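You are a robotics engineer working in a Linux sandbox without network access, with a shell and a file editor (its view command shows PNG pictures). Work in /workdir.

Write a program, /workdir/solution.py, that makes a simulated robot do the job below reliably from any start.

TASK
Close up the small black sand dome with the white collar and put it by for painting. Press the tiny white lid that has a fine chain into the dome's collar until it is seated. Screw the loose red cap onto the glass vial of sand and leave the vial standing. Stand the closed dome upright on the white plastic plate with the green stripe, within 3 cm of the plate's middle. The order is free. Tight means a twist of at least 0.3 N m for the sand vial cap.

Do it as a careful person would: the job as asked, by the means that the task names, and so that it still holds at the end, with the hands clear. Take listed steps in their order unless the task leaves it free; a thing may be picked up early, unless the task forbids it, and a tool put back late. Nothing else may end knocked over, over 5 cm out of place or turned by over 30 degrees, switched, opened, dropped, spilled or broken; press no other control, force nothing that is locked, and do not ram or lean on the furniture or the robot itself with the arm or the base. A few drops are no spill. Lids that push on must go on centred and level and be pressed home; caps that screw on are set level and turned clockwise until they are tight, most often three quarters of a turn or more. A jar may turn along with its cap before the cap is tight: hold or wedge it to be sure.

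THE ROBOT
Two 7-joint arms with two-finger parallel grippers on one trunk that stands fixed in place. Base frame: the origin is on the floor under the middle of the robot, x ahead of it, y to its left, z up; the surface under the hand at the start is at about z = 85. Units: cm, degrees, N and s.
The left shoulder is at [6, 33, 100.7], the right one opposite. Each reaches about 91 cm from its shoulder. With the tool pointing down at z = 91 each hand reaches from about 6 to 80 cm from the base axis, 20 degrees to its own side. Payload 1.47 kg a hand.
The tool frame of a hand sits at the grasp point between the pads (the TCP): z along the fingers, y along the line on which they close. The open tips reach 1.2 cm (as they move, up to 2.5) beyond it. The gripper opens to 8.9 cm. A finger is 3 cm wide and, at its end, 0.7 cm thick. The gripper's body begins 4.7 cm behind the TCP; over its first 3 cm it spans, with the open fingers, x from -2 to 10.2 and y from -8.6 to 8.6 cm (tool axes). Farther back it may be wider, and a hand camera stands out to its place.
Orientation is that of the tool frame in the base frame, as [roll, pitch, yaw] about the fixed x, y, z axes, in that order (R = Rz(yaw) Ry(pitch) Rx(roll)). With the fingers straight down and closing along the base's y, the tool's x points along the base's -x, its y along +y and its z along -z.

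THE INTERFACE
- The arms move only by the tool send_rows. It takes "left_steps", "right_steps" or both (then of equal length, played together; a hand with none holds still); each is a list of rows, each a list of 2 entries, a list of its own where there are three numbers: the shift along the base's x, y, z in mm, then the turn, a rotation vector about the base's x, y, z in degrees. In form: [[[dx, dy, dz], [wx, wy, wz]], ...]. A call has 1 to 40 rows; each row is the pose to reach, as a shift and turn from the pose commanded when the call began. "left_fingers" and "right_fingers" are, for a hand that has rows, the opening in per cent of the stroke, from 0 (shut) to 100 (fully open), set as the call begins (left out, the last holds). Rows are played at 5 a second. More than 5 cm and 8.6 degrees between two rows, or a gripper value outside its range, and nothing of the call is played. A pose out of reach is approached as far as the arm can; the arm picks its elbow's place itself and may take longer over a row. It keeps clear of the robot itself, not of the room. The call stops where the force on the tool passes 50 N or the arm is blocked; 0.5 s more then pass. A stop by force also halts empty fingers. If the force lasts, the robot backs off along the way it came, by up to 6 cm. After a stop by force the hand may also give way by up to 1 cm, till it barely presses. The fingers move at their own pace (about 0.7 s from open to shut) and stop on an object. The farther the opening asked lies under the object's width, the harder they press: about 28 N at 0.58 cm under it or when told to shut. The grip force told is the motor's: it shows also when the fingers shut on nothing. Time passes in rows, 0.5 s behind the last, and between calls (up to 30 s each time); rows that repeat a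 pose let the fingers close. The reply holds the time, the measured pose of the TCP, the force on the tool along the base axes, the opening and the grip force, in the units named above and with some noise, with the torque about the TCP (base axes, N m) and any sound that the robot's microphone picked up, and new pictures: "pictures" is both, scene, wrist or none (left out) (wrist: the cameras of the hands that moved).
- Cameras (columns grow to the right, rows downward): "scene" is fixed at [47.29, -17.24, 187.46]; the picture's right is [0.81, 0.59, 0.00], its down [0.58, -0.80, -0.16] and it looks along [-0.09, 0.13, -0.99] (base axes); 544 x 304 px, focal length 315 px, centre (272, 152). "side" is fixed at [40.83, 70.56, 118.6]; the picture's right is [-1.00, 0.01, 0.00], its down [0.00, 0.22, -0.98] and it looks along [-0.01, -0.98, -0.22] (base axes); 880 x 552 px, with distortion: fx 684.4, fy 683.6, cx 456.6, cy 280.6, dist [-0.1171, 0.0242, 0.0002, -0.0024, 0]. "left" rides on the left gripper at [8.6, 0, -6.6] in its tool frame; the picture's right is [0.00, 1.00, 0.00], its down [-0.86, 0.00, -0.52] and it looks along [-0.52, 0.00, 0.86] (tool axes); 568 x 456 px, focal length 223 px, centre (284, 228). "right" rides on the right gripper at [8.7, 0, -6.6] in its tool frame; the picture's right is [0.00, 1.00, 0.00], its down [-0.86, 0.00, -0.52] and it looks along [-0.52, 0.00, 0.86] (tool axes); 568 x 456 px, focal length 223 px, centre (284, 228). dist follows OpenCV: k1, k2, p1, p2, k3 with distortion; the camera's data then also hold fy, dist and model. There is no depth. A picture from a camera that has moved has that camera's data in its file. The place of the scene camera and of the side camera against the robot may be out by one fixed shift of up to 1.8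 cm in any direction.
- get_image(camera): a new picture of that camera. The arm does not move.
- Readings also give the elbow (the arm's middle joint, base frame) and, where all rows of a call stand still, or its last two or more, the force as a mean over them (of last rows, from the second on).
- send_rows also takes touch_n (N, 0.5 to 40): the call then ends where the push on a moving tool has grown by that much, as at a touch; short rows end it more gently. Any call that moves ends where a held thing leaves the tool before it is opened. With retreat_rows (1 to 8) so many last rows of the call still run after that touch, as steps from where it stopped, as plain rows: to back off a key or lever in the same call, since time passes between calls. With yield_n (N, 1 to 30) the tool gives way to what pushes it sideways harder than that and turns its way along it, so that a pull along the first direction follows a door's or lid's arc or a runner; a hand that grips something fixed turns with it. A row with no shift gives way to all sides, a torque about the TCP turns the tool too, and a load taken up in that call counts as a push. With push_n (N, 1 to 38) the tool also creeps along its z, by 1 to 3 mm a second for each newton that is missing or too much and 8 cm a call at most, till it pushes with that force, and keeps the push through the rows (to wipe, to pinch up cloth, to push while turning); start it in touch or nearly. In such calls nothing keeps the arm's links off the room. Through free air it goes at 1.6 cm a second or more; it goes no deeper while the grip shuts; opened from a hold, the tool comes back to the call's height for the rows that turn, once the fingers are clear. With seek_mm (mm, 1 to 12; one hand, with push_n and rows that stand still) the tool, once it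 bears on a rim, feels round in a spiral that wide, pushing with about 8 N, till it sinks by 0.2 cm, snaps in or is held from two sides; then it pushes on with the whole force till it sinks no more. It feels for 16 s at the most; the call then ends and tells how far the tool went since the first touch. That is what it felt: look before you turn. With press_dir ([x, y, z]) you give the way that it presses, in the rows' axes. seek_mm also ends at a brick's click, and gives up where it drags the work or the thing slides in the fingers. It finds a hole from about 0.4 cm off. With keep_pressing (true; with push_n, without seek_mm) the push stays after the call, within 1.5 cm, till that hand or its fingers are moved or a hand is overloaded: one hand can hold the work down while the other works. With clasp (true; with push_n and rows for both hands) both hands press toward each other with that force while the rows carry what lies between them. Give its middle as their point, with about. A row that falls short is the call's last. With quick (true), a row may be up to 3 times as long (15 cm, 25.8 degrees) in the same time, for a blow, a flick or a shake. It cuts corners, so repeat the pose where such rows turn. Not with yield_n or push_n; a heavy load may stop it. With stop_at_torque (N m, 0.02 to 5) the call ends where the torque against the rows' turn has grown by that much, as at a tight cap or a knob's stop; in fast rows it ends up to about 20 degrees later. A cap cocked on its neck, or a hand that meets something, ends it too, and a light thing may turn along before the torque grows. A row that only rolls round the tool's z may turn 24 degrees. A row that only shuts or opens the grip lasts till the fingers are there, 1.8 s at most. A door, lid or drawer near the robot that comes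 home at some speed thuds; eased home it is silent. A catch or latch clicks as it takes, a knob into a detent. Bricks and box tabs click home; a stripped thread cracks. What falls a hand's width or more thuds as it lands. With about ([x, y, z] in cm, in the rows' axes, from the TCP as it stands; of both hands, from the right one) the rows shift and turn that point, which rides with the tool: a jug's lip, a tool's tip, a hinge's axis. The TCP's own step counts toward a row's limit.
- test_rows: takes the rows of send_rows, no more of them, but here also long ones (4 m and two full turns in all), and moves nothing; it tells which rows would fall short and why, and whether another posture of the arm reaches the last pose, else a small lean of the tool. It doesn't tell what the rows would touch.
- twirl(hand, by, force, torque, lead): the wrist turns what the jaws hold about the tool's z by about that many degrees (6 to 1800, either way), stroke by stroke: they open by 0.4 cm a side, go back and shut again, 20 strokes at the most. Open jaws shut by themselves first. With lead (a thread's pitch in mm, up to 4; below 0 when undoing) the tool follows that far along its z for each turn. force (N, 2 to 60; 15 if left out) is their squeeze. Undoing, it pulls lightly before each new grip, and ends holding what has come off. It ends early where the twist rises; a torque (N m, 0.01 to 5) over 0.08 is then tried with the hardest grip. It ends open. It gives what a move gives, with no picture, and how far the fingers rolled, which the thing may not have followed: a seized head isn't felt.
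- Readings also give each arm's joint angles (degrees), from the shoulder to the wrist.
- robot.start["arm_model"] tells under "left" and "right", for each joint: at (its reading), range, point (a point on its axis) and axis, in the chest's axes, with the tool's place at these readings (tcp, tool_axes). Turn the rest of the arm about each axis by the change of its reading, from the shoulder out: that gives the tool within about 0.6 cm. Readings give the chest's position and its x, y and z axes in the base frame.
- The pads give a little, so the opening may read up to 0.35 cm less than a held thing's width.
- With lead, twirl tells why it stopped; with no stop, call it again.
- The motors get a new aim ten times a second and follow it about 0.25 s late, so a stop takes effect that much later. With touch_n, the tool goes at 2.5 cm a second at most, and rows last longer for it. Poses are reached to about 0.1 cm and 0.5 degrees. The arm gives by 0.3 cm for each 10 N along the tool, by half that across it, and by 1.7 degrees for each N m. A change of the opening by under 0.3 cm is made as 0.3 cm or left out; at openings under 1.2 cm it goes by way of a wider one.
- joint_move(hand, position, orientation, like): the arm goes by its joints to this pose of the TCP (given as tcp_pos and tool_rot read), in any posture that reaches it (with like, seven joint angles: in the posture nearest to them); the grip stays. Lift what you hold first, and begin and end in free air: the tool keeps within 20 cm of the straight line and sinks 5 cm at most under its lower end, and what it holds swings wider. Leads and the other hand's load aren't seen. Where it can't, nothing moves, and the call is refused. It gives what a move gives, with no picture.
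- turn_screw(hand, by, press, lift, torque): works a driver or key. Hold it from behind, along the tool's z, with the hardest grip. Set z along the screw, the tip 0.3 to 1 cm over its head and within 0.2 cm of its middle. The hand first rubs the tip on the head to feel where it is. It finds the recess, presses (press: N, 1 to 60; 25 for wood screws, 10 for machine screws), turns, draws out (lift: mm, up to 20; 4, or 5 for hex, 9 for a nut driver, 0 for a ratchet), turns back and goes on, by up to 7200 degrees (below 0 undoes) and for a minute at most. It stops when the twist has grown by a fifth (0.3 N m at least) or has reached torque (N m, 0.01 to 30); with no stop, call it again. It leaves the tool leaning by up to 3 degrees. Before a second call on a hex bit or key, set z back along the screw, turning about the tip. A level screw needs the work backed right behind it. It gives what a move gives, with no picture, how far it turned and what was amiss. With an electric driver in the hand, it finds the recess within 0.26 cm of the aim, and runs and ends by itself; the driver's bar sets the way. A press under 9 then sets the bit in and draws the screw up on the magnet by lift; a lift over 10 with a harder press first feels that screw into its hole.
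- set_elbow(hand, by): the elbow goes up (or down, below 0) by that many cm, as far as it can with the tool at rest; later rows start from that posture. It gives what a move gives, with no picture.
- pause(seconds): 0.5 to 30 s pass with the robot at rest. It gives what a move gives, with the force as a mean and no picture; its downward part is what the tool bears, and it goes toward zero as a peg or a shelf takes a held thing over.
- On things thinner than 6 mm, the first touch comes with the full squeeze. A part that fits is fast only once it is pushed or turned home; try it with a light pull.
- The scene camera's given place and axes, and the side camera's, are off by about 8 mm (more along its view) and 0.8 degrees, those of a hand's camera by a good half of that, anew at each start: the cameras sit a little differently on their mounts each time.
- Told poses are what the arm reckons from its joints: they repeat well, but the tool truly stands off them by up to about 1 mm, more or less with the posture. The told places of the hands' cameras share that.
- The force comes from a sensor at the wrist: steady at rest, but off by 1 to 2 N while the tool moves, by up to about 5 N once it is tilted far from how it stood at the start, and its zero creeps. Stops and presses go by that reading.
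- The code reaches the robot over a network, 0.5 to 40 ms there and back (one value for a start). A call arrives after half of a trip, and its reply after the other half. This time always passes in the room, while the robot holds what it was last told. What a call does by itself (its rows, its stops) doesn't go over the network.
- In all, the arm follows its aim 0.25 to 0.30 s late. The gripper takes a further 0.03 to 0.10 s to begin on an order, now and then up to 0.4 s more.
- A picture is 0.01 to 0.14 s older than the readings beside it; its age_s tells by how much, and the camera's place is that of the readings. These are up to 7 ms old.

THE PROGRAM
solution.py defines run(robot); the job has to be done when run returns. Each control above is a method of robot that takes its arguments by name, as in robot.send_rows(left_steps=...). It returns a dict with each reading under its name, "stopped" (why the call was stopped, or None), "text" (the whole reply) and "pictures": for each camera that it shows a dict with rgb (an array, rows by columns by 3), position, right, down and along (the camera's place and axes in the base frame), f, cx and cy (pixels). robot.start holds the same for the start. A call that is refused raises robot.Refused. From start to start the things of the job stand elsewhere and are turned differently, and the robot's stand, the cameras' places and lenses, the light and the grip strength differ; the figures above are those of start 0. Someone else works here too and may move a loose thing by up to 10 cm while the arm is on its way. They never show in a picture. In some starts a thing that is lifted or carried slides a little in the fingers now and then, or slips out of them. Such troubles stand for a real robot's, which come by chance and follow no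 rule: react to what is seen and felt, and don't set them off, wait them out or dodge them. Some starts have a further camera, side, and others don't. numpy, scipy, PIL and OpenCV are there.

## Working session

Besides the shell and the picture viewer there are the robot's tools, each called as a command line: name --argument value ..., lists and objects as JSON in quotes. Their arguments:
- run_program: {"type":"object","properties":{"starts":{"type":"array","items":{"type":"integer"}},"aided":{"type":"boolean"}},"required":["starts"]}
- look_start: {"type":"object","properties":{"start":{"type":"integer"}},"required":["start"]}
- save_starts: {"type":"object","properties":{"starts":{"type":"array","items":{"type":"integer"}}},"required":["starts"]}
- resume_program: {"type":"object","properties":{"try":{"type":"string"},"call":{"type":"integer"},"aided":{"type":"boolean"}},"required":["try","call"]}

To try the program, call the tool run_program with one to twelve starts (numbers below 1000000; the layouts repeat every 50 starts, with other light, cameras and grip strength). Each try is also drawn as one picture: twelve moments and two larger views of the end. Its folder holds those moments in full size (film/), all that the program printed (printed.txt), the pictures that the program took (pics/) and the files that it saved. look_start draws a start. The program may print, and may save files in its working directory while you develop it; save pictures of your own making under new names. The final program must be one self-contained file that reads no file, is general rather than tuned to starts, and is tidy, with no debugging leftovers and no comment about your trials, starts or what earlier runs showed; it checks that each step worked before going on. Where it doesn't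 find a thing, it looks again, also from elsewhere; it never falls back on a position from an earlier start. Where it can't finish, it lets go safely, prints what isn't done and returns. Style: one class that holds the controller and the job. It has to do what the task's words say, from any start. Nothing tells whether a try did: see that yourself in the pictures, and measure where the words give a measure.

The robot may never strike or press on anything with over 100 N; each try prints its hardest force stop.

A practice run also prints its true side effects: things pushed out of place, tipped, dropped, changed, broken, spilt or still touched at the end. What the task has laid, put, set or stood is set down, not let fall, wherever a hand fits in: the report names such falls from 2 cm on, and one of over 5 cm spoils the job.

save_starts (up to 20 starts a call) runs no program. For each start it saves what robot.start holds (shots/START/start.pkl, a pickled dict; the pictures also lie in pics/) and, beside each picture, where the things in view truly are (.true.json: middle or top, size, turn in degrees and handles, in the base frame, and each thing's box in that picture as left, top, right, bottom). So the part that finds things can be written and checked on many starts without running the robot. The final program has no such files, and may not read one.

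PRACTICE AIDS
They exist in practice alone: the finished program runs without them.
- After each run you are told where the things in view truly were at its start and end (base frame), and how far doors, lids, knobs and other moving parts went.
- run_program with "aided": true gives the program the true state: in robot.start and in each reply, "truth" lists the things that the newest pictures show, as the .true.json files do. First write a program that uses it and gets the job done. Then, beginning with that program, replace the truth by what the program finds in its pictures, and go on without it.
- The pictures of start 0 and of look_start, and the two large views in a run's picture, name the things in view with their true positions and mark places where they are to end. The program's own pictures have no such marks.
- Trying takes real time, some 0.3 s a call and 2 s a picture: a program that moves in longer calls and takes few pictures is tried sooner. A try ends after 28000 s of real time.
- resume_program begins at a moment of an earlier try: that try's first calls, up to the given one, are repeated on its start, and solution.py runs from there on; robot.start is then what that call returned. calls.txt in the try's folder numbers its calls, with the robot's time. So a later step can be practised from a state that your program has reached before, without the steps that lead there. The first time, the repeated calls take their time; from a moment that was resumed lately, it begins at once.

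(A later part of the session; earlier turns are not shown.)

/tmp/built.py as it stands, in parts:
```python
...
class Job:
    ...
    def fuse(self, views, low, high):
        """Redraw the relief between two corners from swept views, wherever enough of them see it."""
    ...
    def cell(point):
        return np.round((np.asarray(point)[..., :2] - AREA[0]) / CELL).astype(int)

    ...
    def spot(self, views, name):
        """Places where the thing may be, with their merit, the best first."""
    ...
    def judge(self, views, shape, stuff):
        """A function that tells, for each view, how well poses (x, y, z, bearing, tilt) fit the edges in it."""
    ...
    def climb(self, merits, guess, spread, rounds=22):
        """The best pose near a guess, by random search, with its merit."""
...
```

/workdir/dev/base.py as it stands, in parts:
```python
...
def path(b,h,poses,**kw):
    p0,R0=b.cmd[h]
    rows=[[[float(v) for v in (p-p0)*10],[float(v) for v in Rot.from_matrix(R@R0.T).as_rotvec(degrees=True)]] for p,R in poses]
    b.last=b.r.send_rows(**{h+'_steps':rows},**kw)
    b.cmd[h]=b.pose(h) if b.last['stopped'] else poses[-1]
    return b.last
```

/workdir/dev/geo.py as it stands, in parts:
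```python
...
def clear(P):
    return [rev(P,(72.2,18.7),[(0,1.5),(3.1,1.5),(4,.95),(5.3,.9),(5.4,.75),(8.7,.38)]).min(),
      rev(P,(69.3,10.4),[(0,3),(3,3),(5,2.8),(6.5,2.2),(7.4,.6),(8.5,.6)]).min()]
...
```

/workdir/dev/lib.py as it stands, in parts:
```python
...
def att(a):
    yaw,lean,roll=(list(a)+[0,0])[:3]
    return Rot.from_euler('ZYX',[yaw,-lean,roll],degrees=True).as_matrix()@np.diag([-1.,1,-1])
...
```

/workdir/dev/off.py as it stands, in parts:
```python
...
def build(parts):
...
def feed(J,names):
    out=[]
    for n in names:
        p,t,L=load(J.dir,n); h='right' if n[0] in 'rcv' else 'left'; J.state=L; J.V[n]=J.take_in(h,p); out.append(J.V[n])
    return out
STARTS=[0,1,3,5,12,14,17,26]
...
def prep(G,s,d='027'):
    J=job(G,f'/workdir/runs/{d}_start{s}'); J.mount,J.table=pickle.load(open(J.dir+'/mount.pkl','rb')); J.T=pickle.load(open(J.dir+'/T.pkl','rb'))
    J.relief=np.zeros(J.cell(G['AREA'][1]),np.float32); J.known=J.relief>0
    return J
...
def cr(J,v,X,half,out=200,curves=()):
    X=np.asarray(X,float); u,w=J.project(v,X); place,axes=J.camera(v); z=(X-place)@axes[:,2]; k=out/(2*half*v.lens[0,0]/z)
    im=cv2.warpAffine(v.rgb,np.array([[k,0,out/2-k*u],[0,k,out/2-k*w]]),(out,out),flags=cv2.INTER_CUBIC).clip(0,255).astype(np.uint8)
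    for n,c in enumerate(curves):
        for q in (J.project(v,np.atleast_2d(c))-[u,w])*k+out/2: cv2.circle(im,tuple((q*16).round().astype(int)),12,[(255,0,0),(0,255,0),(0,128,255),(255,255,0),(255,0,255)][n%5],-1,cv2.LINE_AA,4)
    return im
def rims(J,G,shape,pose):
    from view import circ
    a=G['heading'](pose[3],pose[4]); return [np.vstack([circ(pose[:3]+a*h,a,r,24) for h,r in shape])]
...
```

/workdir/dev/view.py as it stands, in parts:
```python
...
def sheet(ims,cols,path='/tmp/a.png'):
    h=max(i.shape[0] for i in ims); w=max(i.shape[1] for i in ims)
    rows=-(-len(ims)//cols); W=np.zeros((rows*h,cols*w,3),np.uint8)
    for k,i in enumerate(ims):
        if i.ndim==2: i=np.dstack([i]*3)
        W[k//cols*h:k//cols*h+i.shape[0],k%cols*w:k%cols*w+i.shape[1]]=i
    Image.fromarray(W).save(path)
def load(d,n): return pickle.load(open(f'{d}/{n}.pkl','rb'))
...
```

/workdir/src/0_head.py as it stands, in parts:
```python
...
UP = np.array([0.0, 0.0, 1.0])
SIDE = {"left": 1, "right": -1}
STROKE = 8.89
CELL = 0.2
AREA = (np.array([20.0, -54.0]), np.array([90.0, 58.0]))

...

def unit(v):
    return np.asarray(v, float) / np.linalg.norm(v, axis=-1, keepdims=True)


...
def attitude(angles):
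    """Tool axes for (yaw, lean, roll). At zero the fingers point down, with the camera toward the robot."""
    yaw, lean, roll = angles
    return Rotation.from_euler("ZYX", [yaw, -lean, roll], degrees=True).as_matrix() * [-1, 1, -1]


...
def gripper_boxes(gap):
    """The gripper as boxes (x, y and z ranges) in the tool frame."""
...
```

View /tmp/a.png

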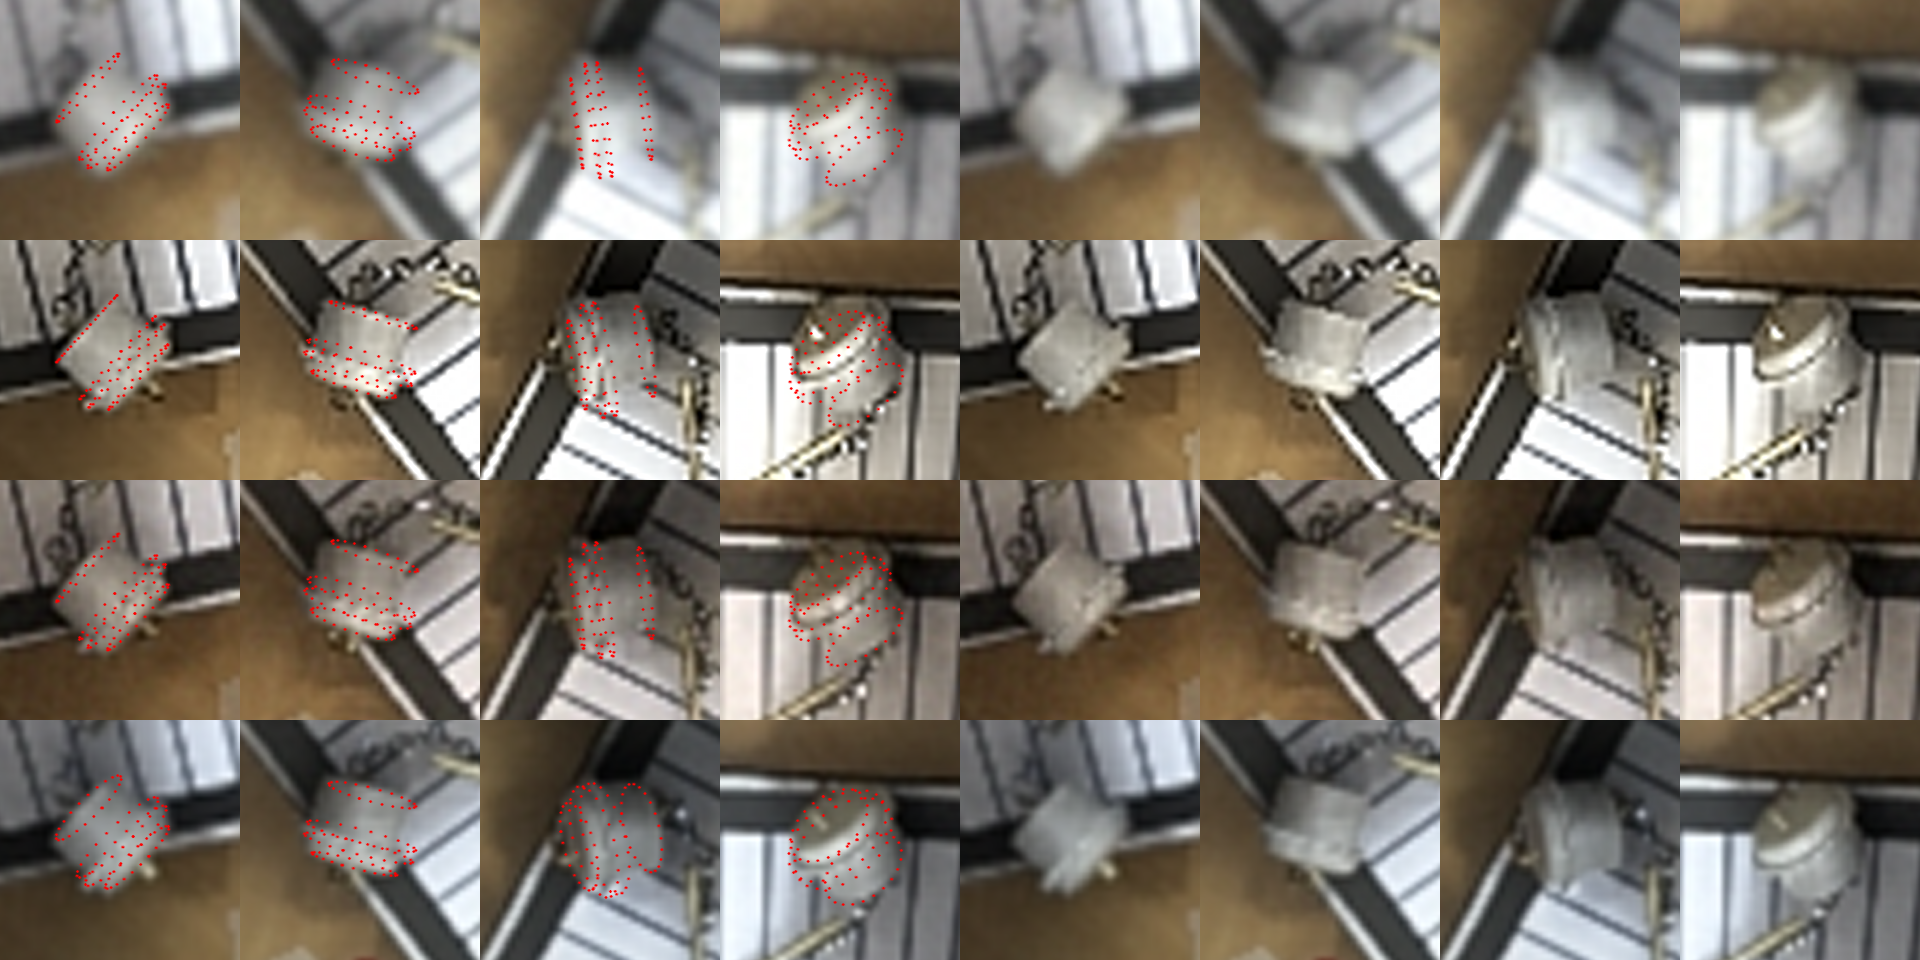

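```bash
cd /workdir; cat > /tmp/v.py <<'E'
import sys; sys.path.insert(0,'dev')
from off import *
from scipy.optimize import minimize
G=build(['0_head','2_eyes','3_relief','4_find','5_fit'])
D=[]; L=G['LID'].copy()
for s in STARTS:
    J=prep(G,s); X=J.T['chained dome lid']; vs=feed(J,[f'lid{k}' for k in range(4)]); D.append((s,J,X,vs,J.judge(vs,L,'white')))
def setL(q): L[:]=[(-q[0],q[1]),(0,q[2]),(q[3],q[2]),(q[4],q[5])]
q=np.array([.6,.56,.7,.2,.43,.55]); P={}
for it in range(3):
    setL(q)
    for s,J,X,vs,m in D: P[s]=J.climb(m,np.r_[X[:2]+[0,.15],86.1,87,76],np.array([.15,.15,.0,8,0]))[0]
    def f(q): setL(q); return -sum(m(P[s][None]).mean() for s,J,X,vs,m in D)
    r=minimize(f,q,method='Nelder-Mead',options=dict(initial_simplex=q+np.vstack([np.zeros(6),np.eye(6)*.06]),xatol=.003)); q=r.x; print(q,r.fun/8)
setL(q)
for s,J,X,vs,m in D:
    R=[J.climb(m,np.r_[X[:2],86,a,85],np.array([.2,.2,.2,15,15])) for a in (90,270)]
    print(s,P[s]-np.r_[X[:2],0,0,0],R[0][0]-np.r_[X[:2],0,0,0],*[f'{r[1]:.3f}@{r[0][3]:.0f}/{r[0][4]:.0f}' for r in R],round(J.table,2))
E
python /tmp/v.py
```

```text
[0.53 0.57 0.64 0.19 0.4  0.49] -0.3703782260417938
[0.53 0.56 0.62 0.23 0.4  0.48] -0.37967780232429504
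[0.53 0.54 0.63 0.22 0.4  0.48] -0.3804127871990204
0 [-0.1   0.16 86.1  86.67 76.  ] [-0.1   0.14 86.12 82.52 82.7 ] 0.312@83/83 0.301@267/96 85.02
1 [-0.19  0.08 86.1  90.04 76.  ] [-0.18  0.08 86.17 87.86 74.39] 0.363@88/74 0.350@271/105 85.08
3 [-0.08  0.19 86.1  90.98 76.  ] [-0.07  0.19 86.12 90.39 76.45] 0.455@90/76 0.440@271/103 84.92
5 [-0.15  0.03 86.1  87.27 76.  ] [-0.13  0.04 86.07 87.31 71.33] 0.338@87/71 0.331@267/109 84.98
12 [ 0.    0.13 86.1  91.1  76.  ] [ 0.01  0.14 86.1  92.65 75.02] 0.393@93/75 0.385@270/105 85.03
14 [-0.1   0.05 86.1  93.36 76.  ] [-0.08  0.06 86.09 92.68 75.48] 0.386@93/75 0.383@271/102 84.97
17 [-0.1   0.03 86.1  87.19 76.  ] [-0.09  0.04 86.12 85.66 71.86] 0.358@86/72 0.353@267/109 84.93
26 [-0.13 -0.03 86.1  90.58 76.  ] [-0.13 -0.03 86.08 89.2  77.57] 0.456@89/78 0.438@269/103 85.01
```

```bash
cd /workdir; sed -i 's/^LID = .*/LID = np.array([(-0.6, 0.55), (-0.07, 0.64), (0.14, 0.64), (0.33, 0.48)])/' src/0_head.py; cat > /tmp/v.py <<'E'
import sys; sys.path.insert(0,'dev')
from off import *
G=build(['0_head','2_eyes','3_relief','4_find','5_fit'])
ims=[]
for s in STARTS:
    J=prep(G,s); out=[s]
    for k,names,shape,stuff,z,sz in (('sand dome',['dome0','dome1','dome2','domep0'],G['COLLAR'],'white',89.4,.2),('sand vial cap',['cap0','cap1'],G['CAP'],'red',85.55,.1),('sand vial',['vial0','vial1','vial2'],G['VIAL'],None,J.table,0)):
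        X=J.T[k]; vs=feed(J,names); c=J.spot(vs,k.split()[-1]); m=J.judge(vs,shape,stuff)
        p,me=J.climb(m,np.r_[c[0][1],z,0,0],np.array([.25,.25,sz,0,0]))
        one=[J.climb(J.judge([v],shape,stuff),p,np.array([.1,.1,0,0,0]))[0][:2]-p[:2] for v in vs]
        out+=['|',round(float(c[0][0]),2),p[:3]-np.r_[X[:2],0],round(float(me),2),'sd',np.abs(one).max().round(2)]
        if k=='sand vial' : ims+=[cr(J,v,p[:3]+[0,0,4],3,240,rims(J,G,shape,p)) for v in vs]
    print(*out)
sheet(ims,6)
E
python /tmp/v.py
```

```text
0 | 0.71 [-0.03  0.02 89.31] 0.67 sd 0.03 | 1.0 [ 0.02  0.07 85.56] 0.56 sd 0.02 | 0.55 [-0.01  0.03 85.02] 0.31 sd 0.06
1 | 0.74 [-0.09 -0.06 89.33] 0.76 sd 0.02 | 1.0 [-0.04  0.05 85.67] 0.65 sd 0.01 | 0.58 [-0.03  0.04 85.08] 0.34 sd 0.36
3 | 0.82 [-0.03  0.09 89.33] 0.8 sd 0.02 | 1.0 [ 0.03  0.07 85.53] 0.67 sd 0.02 | 0.5 [-0.01  0.07 84.92] 0.4 sd 0.11
5 | 0.7 [-0.03 -0.05 89.37] 0.72 sd 0.02 | 1.0 [-0.07 -0.1  85.55] 0.56 sd 0.02 | 0.64 [-0.08 -0.11 84.98] 0.3 sd 0.06
12 | 0.8 [ 0.1   0.06 89.3 ] 0.77 sd 0.02 | 1.0 [ 0.05 -0.01 85.48] 0.52 sd 0.02 | 0.69 [ 0.1  -0.02 85.03] 0.29 sd 0.08
14 | 0.76 [-0.02 -0.07 89.31] 0.76 sd 0.02 | 1.0 [-0.01 -0.04 85.52] 0.58 sd 0.01 | 0.69 [ 0.02 -0.02 84.97] 0.31 sd 0.1
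17 | 0.79 [-0.03 -0.13 89.37] 0.7 sd 0.02 | 1.0 [-0.   -0.07 85.53] 0.64 sd 0.01 | 0.6 [-0.04 -0.06 84.93] 0.33 sd 0.04
26 | 0.84 [-0.08 -0.09 89.28] 0.86 sd 0.02 | 1.0 [-0.06 -0.11 85.52] 0.53 sd 0.02 | 0.53 [-0.04 -0.07 85.01] 0.27 sd 0.12
```

View /tmp/a.png

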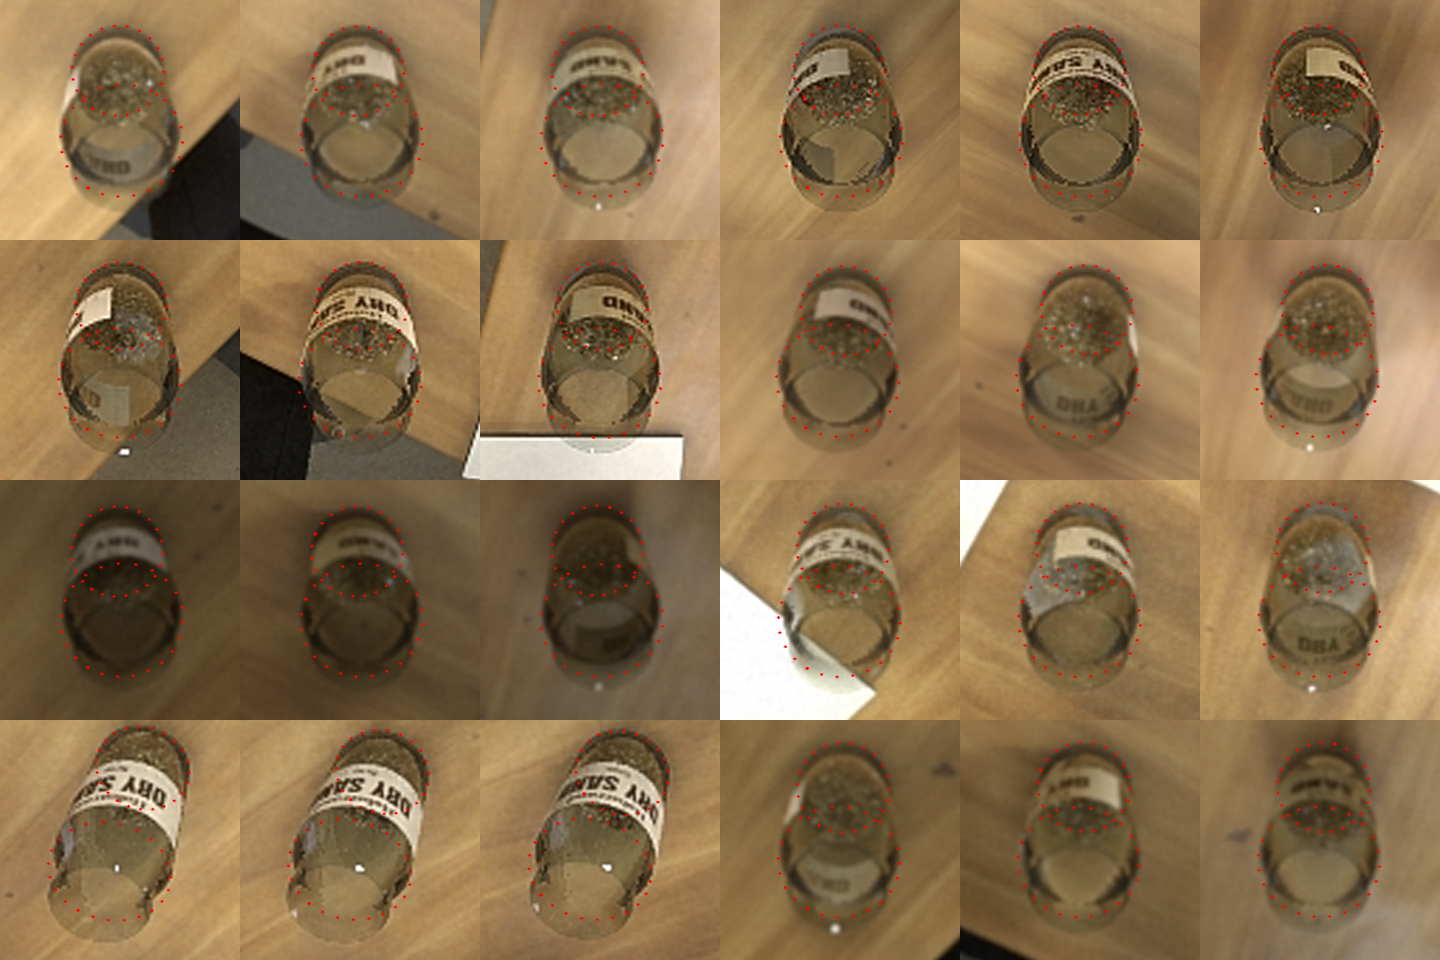

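```bash
cd /workdir; sed -i 's/^VIAL = .*/VIAL = np.array([(0.1, 1.38), (5.0, 1.38), (6.6, 1.15)])/' src/0_head.py; cat >> src/0_head.py <<'E'
class Job:
    class Setback(Exception):
        """A step did not go as planned."""

    def __init__(self, robot):
        self.robot, self.state = robot, robot.start
        self.random = np.random.default_rng(0)
        self.aim = {hand: (None, np.zeros(3)) for hand in SIDE}
        self.mount = {hand: np.zeros(6) for hand in SIDE}
        self.load = {hand: None for hand in SIDE}
        self.table = 85.0
        self.relief = np.zeros(self.cell(AREA[1]), np.float32)
        self.known = np.zeros(self.relief.shape, bool)
        self.room = None
        self.places = {}
        for hand in SIDE:
            self.aim_here(hand)

E
cat > src/1_arms.py <<'E'
    # ---- the arms ----

    def pose(self, hand):
        return (np.array(self.state[hand + "_tcp_pos"], float),
                Rotation.from_euler("xyz", self.state[hand + "_tool_rot"], degrees=True).as_matrix())

    def gap(self, hand):
        return self.state[hand + "_finger_gap"]

    def aim_here(self, hand):
        place, axes = self.pose(hand)
        angles = Rotation.from_matrix(axes * [-1, 1, -1]).as_euler("ZYX", degrees=True) * [1, -1, 1]
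        angles[0] += 360 * np.round((self.aim[hand][1][0] - angles[0]) / 360)
        self.aim[hand] = place, angles

    def move(self, hand, place=None, angles=None, gap=None, step=4.5, turn=8.0, hold=1, **options):
        """Go straight to a pose. Returns whether a touch or twist that was asked for ended the move."""
        start = np.concatenate(self.aim[hand])
        goal = np.concatenate([start[:3] if place is None else place, start[3:] if angles is None else angles])
        count = int(max(np.linalg.norm(goal[:3] - start[:3]) / step, np.linalg.norm(goal[3:] - start[3:]) / turn)) + 1
        way = np.vstack([np.linspace(start, goal, count + 1)[1:], np.tile(goal, (hold, 1))])
        if gap is not None:
            options[hand + "_fingers"] = float(np.clip(100 * gap / STROKE, 0, 100))
        most = 20 if np.linalg.norm(goal[3:] - start[3:]) > 150 else 40
        for first in range(0, len(way), most):
            base, back = self.aim[hand][0], attitude(self.aim[hand][1]).T
            rows = [[(10 * (pose[:3] - base)).tolist(),
                     Rotation.from_matrix(attitude(pose[3:]) @ back).as_rotvec(degrees=True).tolist()]
                    for pose in way[first:first + most]]
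            self.state = self.robot.send_rows(**{hand + "_steps": rows}, **options)
            self.aim[hand] = tuple(np.split(way[first + len(rows) - 1], 2))
            stopped = self.state["stopped"]
            if stopped:
                self.aim_here(hand)
                if "left the tool" in stopped or not options.keys() & {"touch_n", "stop_at_torque"}:
                    raise self.Setback(stopped)
                return True
        place, axes = self.pose(hand)
        twist = Rotation.from_matrix(axes @ attitude(goal[3:]).T).magnitude()
        if np.linalg.norm(place - goal[:3]) > 1.2 or twist > 0.1:
            self.aim_here(hand)
            raise self.Setback(f"the {hand} hand fell short")
        return False

    def shift(self, hand, by, **options):
        return self.move(hand, self.aim[hand][0] + by, **options)

    def fingers(self, hand, gap):
        self.move(hand, gap=gap, hold=4)

    def holds(self, hand, width):
        return self.state[hand + "_finger_force"] > 4 and abs(self.gap(hand) - width) < 0.2 + 0.08 * width

    @staticmethod
    def reaches(hand, place, angles):
        along = attitude(angles)[:, 2]
        span = place - 24.7 * along - [6, 33 * SIDE[hand], 100.7]
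        return (np.hypot(np.linalg.norm(np.cross(span, along)) - 7.6, span @ along) < 62.5
                and 20 <= angles[0] * SIDE[hand] <= 290)

    @staticmethod
    def inward(hand, place):
        """The bearing from a place to the arm's shoulder, counted as for the left arm."""
        return np.degrees(np.arctan2(33 - SIDE[hand] * place[1], 6 - place[0])) % 360

    def straighten(self, hand):
        """Bring the elbow back over the line from the shoulder to the hand, so that no joint nears its end."""
        if abs(self.state[hand + "_joint angles"][2]) < 25:
            return
        place, angles = self.aim[hand]
        inward = self.inward(hand, place)
        like = [180 - inward, 10, 0, 100, 0, 90, np.clip(SIDE[hand] * angles[0] - inward, -170, 170)]
        try:
            self.state = self.robot.joint_move(
                hand=hand, position=place.tolist(), like=[float(angle) for angle in like],
                orientation=Rotation.from_matrix(attitude(angles)).as_euler("xyz", degrees=True).tolist())
        except self.robot.Refused:
            pass

    def park(self, hand):
        self.travel(hand, np.array([32, 40 * SIDE[hand], self.table + 28]), (40 * SIDE[hand], 0, 0))
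        self.straighten(hand)

E
cat > src/3b_room.py <<'E'
    def map_room(self, without=None, floor=0.0):
        """Work out, level by level, how far each cell is from whatever stands there, but for one thing."""
        relief = cv2.morphologyEx(self.relief, cv2.MORPH_OPEN, np.ones((2, 2), np.uint8))
        relief = cv2.morphologyEx(relief, cv2.MORPH_CLOSE, np.ones((5, 5), np.uint8))
        spots = AREA[0] + np.stack(np.indices(relief.shape), axis=-1) * CELL
        for name, (radius, height) in BULK.items():
            if name in self.places:
                away = np.linalg.norm(spots - self.places[name][:2], axis=2)
                relief[away < radius + 0.6] = 0
                relief[away < radius] = 0 if name == without else height
        self.room = []
        for height in np.arange(0, 22, RISE):
            solid = np.uint8(relief > max(height - RISE, floor + 0.4))
            self.room.append(np.minimum(cv2.distanceTransform(1 - solid, cv2.DIST_L2, 5), 50)
                             - cv2.distanceTransform(solid, cv2.DIST_L2, 3).clip(0, 50))
        self.room = np.array(self.room) * np.float32(CELL)

    @staticmethod
    def skin(boxes):
        """Points over the faces of boxes."""
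        points = []
        for box in boxes:
            pitch = 0.35 if np.ptp(box, axis=1).prod() < 25 else 0.9
            block = np.stack(np.meshgrid(*[np.linspace(*span, int(np.ptp(span) / pitch) + 2) for span in box]), axis=-1)
            face = np.ones(block.shape[:3], bool)
            face[1:-1, 1:-1, 1:-1] = False
            points.append(block[face])
        return np.vstack(points)

    def leeway(self, points):
        """How far each point is, sideways, from the nearest obstacle."""
        index = np.column_stack([(points[:, 2] - self.table) / RISE, (points[:, :2] - AREA[0]) / CELL])
        return ndimage.map_coordinates(self.room, index.T, order=1, mode="nearest")

    def clearance(self, skin, poses):
        return min(self.leeway(skin @ attitude(angles).T + place).min() for place, angles in poses)

    def travel(self, hand, place, angles, gap=None, step=4.5):
        """Go to a pose in free air: up, across and down, no higher than the things on the way demand."""
        start, first = self.aim[hand]
        skin = self.skin(gripper_boxes(max(self.gap(hand), gap or 0)))
        if self.load[hand] is not None:
            skin = np.vstack([skin, self.load[hand]])
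        count = int(max(np.linalg.norm(place - start) / 1.5, np.linalg.norm(angles - first) / 8)) + 2
        for z in np.arange(min(start[2], place[2]), self.table + 29):
            ends = [np.append(end[:2], max(end[2], z)) for end in (start, place)]
            way = list(zip(np.linspace(*ends, count) - UP, np.linspace(first, angles, count)))
            if self.clearance(skin, way) > min(1.5, self.clearance(skin, [way[0], way[-1]]) - 0.1) > 0:
                break
        else:
            ends = [np.append(end[:2], max(end[2], self.table + 28)) for end in (start, place)]
        if ends[0][2] > start[2]:
            self.move(hand, ends[0], step=step, hold=0)
        self.move(hand, ends[1], angles, gap, step=step)
        if ends[1][2] > place[2]:
            self.move(hand, place, step=step)

E
python - <<'E'
s=open('/workdir/src/0_head.py').read()
s=s.replace("CELL = 0.2\n","CELL, RISE = 0.2, 0.4\n").replace('''

def unit(v)''','''# The radius and the height that each thing takes up as it stands.
BULK = {"dome": (2.3, 4.9), "vial": (1.5, 7.0), "cap": (1.5, 1.2), "lid": (0.9, 1.5)}


def unit(v)''',1)
open('/workdir/src/0_head.py','w').write(s)
E
cat > /tmp/v.py <<'E'
import sys; sys.path.insert(0,'dev')
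from off import *
import geo
G=build(['0_head','1_arms','2_eyes','3_relief','3b_room','4_find','5_fit']); att=G['attitude']
for s in STARTS:
    J=prep(G,s); X=J.T['chained dome lid']; H=pickle.load(open(J.dir+'/H.pkl','rb'))
    a=feed(J,[f'{h}s{k}' for h in 'lr' for k in range(5)]); vs=feed(J,[f'lid{k}' for k in range(4)])
    for n,v in J.V.items(): v.heights=H[n]
    J.fuse(a,*G['AREA']); J.fuse(vs,X[:2]-13,X[:2]+13)
    lid=J.climb(J.judge(vs,G['LID'],'white'),np.r_[X[:2],86,90,76],np.array([.2,.2,.2,15,5]))[0]; J.places['lid']=lid
    t=time.time(); J.map_room('lid',.4); skin=J.skin(G['gripper_boxes'](2.0)); out=[]
    for lean in (-62,-50):
      out.append('|')
      for yaw in (80,86,92,98,104,110):
        ang=(yaw,lean,0); T=lid[:3]-att(ang)@[-.95,0,2.07]
        c=J.clearance(skin,[(T+[0,0,k],ang) for k in (0,1,2,4,6)])
        P=np.vstack([geo.hand(2.0)@att(ang).T+T+[0,0,k]-np.r_[X[:2],0]+[68.6,16.3,0] for k in(0,2)])
        out.append(f'{c:.1f}/{min(geo.clear(P)):.1f}')
    print(s,*out,round(time.time()-t,1),len(skin))
E
python /tmp/v.py
```

```text
0 | -2.2/0.0 -1.2/0.0 -0.5/0.0 -0.2/0.1 -0.2/0.3 -0.2/0.4 | -1.1/0.0 -0.9/0.0 -0.6/0.0 -0.5/0.1 -0.2/0.3 -0.2/0.4 0.3 3554
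1 | -2.0/0.0 -1.4/0.0 -0.8/0.0 -0.5/0.3 -0.4/0.4 -0.2/0.6 | -0.8/0.0 -0.8/0.0 -0.5/0.0 -0.4/0.3 -0.4/0.4 -0.3/0.6 0.3 3554
3 | -2.0/0.0 -1.4/0.0 -1.0/0.0 -0.6/0.1 -0.5/0.2 -0.5/0.3 | -0.9/0.0 -0.7/0.0 -0.4/0.0 -0.5/0.1 -0.5/0.2 -0.6/0.3 0.3 3554
5 | -1.1/0.0 -1.1/0.0 -0.9/0.0 -0.8/0.1 -1.0/0.3 -0.9/0.5 | -1.1/0.0 -1.0/0.0 -0.9/0.0 -0.8/0.1 -1.0/0.3 -0.9/0.5 0.3 3554
12 | -1.6/0.0 -1.1/0.0 -0.6/0.0 -0.3/0.0 -0.4/0.2 -0.4/0.3 | -1.0/0.0 -0.8/0.0 -0.5/0.0 -0.4/0.0 -0.4/0.2 -0.4/0.3 0.3 3554
14 | -2.4/0.0 -1.7/0.0 -0.6/0.0 -0.4/0.1 -0.4/0.3 -0.3/0.4 | -1.1/0.0 -0.9/0.0 -0.6/0.0 -0.3/0.1 -0.3/0.3 -0.3/0.4 0.3 3554
17 | -2.3/0.0 -1.6/0.0 -0.9/0.0 -0.4/0.1 -0.3/0.3 -0.6/0.4 | -1.0/0.0 -0.8/0.0 -0.6/0.0 -0.5/0.0 -0.4/0.3 -0.5/0.4 0.3 3554
26 | -2.1/0.0 -1.1/0.0 -0.4/0.0 -0.4/0.1 -0.5/0.3 -0.2/0.5 | -0.9/0.0 -0.8/0.0 -0.5/0.0 -0.4/0.0 -0.4/0.3 -0.1/0.5 0.3 3554
```

```bash
cd /workdir; ls; ls src dev; wc -l src/*.py; cat src/0_head.py src/1_arms.py
```

```text
dev
lst.py
pics
runs
shots
solution.py
src
start0
dev:
ba.py
base.py
e1.py
e10.py
e11.py
e12.py
e13.py
e14.py
e15.py
e16.py
e17.py
e18.py
e19.py
e2.py
e20.py
e21.py
e22.py
e3.py
e4.py
e5.py
e6.py
e7.py
e8.py
e9.py
geo.py
hm.py
kin.py
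lay.py
lib.py
off.py
view.py
x11.npy

src:
0_head.py
1_arms.py
2_eyes.py
3_relief.py
3b_room.py
4_find.py
5_fit.py
   78 src/0_head.py
   83 src/1_arms.py
  108 src/2_eyes.py
   52 src/3_relief.py
   57 src/3b_room.py
   64 src/4_find.py
   51 src/5_fit.py
  493 total
"""Close the sand dome, cap the sand vial and stand the dome on the plate."""
import itertools
from types import SimpleNamespace

import cv2
import numpy as np
from scipy import ndimage
from scipy.optimize import least_squares, minimize
from scipy.spatial.transform import Rotation

UP = np.array([0.0, 0.0, 1.0])
SIDE = {"left": 1, "right": -1}
STROKE = 8.89
CELL, RISE = 0.2, 0.4
AREA = (np.array([20.0, -54.0]), np.array([90.0, 58.0]))

# Turned shapes as (height along the axis, radius), in cm.
LID = np.array([(-0.6, 0.55), (-0.07, 0.64), (0.14, 0.64), (0.33, 0.48)])
COLLAR = np.array([(0.0, 0.95)])
CAP = np.array([(-0.55, 1.45), (0.5, 1.45)])
VIAL = np.array([(0.1, 1.38), (5.0, 1.38), (6.6, 1.15)])
# The radius and the height that each thing takes up as it stands.
BULK = {"dome": (2.3, 4.9), "vial": (1.5, 7.0), "cap": (1.5, 1.2), "lid": (0.9, 1.5)}


def unit(v):
    return np.asarray(v, float) / np.linalg.norm(v, axis=-1, keepdims=True)


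def heading(yaw, tilt=90.0):
    """The direction with this bearing, so many degrees off the vertical."""
    yaw, tilt = np.radians(np.broadcast_arrays(yaw, tilt))
    return np.stack([np.cos(yaw) * np.sin(tilt), np.sin(yaw) * np.sin(tilt), np.cos(tilt)], axis=-1)


def attitude(angles):
    """Tool axes for (yaw, lean, roll). At zero the fingers point down, with the camera toward the robot."""
    yaw, lean, roll = angles
    return Rotation.from_euler("ZYX", [yaw, -lean, roll], degrees=True).as_matrix() * [-1, 1, -1]


def tip_reach(gap):
    """How far the finger tips stand beyond the TCP."""
    return np.sqrt(5.5 ** 2 - ((gap - 1.8) / 2) ** 2) - 3


def gripper_boxes(gap):
    """The gripper as boxes (x, y and z ranges) in the tool frame."""
    inner, tip = gap / 2, tip_reach(gap)
    finger = [(-1.5, 1.5, inner, inner + 0.7, tip - 3.8, tip),
              (-0.8, 0.8, inner + 0.7, inner + 1.35, tip - 4.5, tip - 1),
              (-1.4, 1.4, inner + 0.3, inner + 1.8, tip - 6.5, tip - 3.8)]
    finger += [(-0.7, 0.7, inner + 1.5 + 0.9 * k, inner + 2.4 + 0.9 * k, tip - 6.3 - 0.5 * k, tip - 4.9 - 0.5 * k)
               for k in range(4)]
    mirrored = [(x0, x1, -y1, -y0, z0, z1) for x0, x1, y0, y1, z0, z1 in finger]
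    body = [(-2.3, 2.3, -5.1, 5.1, -8, -4.6), (-3.7, 3.7, -5, 5, -17, -8),
            (-5.6, -3.3, -1.7, 1.7, -12, -8.3), (7.4, 11, -1.3, 1.3, -10, -5.8)]
    return np.array(finger + mirrored + body).reshape(-1, 3, 2)


class Job:
    class Setback(Exception):
        """A step did not go as planned."""

    def __init__(self, robot):
        self.robot, self.state = robot, robot.start
        self.random = np.random.default_rng(0)
        self.aim = {hand: (None, np.zeros(3)) for hand in SIDE}
        self.mount = {hand: np.zeros(6) for hand in SIDE}
        self.load = {hand: None for hand in SIDE}
        self.table = 85.0
        self.relief = np.zeros(self.cell(AREA[1]), np.float32)
        self.known = np.zeros(self.relief.shape, bool)
        self.room = None
        self.places = {}
        for hand in SIDE:
            self.aim_here(hand)

    # ---- the arms ----

    def pose(self, hand):
        return (np.array(self.state[hand + "_tcp_pos"], float),
                Rotation.from_euler("xyz", self.state[hand + "_tool_rot"], degrees=True).as_matrix())

    def gap(self, hand):
        return self.state[hand + "_finger_gap"]

    def aim_here(self, hand):
        place, axes = self.pose(hand)
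        angles = Rotation.from_matrix(axes * [-1, 1, -1]).as_euler("ZYX", degrees=True) * [1, -1, 1]
        angles[0] += 360 * np.round((self.aim[hand][1][0] - angles[0]) / 360)
        self.aim[hand] = place, angles

    def move(self, hand, place=None, angles=None, gap=None, step=4.5, turn=8.0, hold=1, **options):
        """Go straight to a pose. Returns whether a touch or twist that was asked for ended the move."""
        start = np.concatenate(self.aim[hand])
        goal = np.concatenate([start[:3] if place is None else place, start[3:] if angles is None else angles])
        count = int(max(np.linalg.norm(goal[:3] - start[:3]) / step, np.linalg.norm(goal[3:] - start[3:]) / turn)) + 1
        way = np.vstack([np.linspace(start, goal, count + 1)[1:], np.tile(goal, (hold, 1))])
        if gap is not None:
            options[hand + "_fingers"] = float(np.clip(100 * gap / STROKE, 0, 100))
        most = 20 if np.linalg.norm(goal[3:] - start[3:]) > 150 else 40
        for first in range(0, len(way), most):
            base, back = self.aim[hand][0], attitude(self.aim[hand][1]).T
            rows = [[(10 * (pose[:3] - base)).tolist(),
                     Rotation.from_matrix(attitude(pose[3:]) @ back).as_rotvec(degrees=True).tolist()]
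                    for pose in way[first:first + most]]
            self.state = self.robot.send_rows(**{hand + "_steps": rows}, **options)
            self.aim[hand] = tuple(np.split(way[first + len(rows) - 1], 2))
            stopped = self.state["stopped"]
            if stopped:
                self.aim_here(hand)
                if "left the tool" in stopped or not options.keys() & {"touch_n", "stop_at_torque"}:
                    raise self.Setback(stopped)
                return True
        place, axes = self.pose(hand)
        twist = Rotation.from_matrix(axes @ attitude(goal[3:]).T).magnitude()
        if np.linalg.norm(place - goal[:3]) > 1.2 or twist > 0.1:
            self.aim_here(hand)
            raise self.Setback(f"the {hand} hand fell short")
        return False

    def shift(self, hand, by, **options):
        return self.move(hand, self.aim[hand][0] + by, **options)

    def fingers(self, hand, gap):
        self.move(hand, gap=gap, hold=4)

    def holds(self, hand, width):
        return self.state[hand + "_finger_force"] > 4 and abs(self.gap(hand) - width) < 0.2 + 0.08 * width

    @staticmethod
    def reaches(hand, place, angles):
        along = attitude(angles)[:, 2]
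        span = place - 24.7 * along - [6, 33 * SIDE[hand], 100.7]
        return (np.hypot(np.linalg.norm(np.cross(span, along)) - 7.6, span @ along) < 62.5
                and 20 <= angles[0] * SIDE[hand] <= 290)

    @staticmethod
    def inward(hand, place):
        """The bearing from a place to the arm's shoulder, counted as for the left arm."""
        return np.degrees(np.arctan2(33 - SIDE[hand] * place[1], 6 - place[0])) % 360

    def straighten(self, hand):
        """Bring the elbow back over the line from the shoulder to the hand, so that no joint nears its end."""
        if abs(self.state[hand + "_joint angles"][2]) < 25:
            return
        place, angles = self.aim[hand]
        inward = self.inward(hand, place)
        like = [180 - inward, 10, 0, 100, 0, 90, np.clip(SIDE[hand] * angles[0] - inward, -170, 170)]
        try:
            self.state = self.robot.joint_move(
                hand=hand, position=place.tolist(), like=[float(angle) for angle in like],
                orientation=Rotation.from_matrix(attitude(angles)).as_euler("xyz", degrees=True).tolist())
        except self.robot.Refused:
            pass

    def park(self, hand):
        self.travel(hand, np.array([32, 40 * SIDE[hand], self.table + 28]), (40 * SIDE[hand], 0, 0))
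        self.straighten(hand)
```

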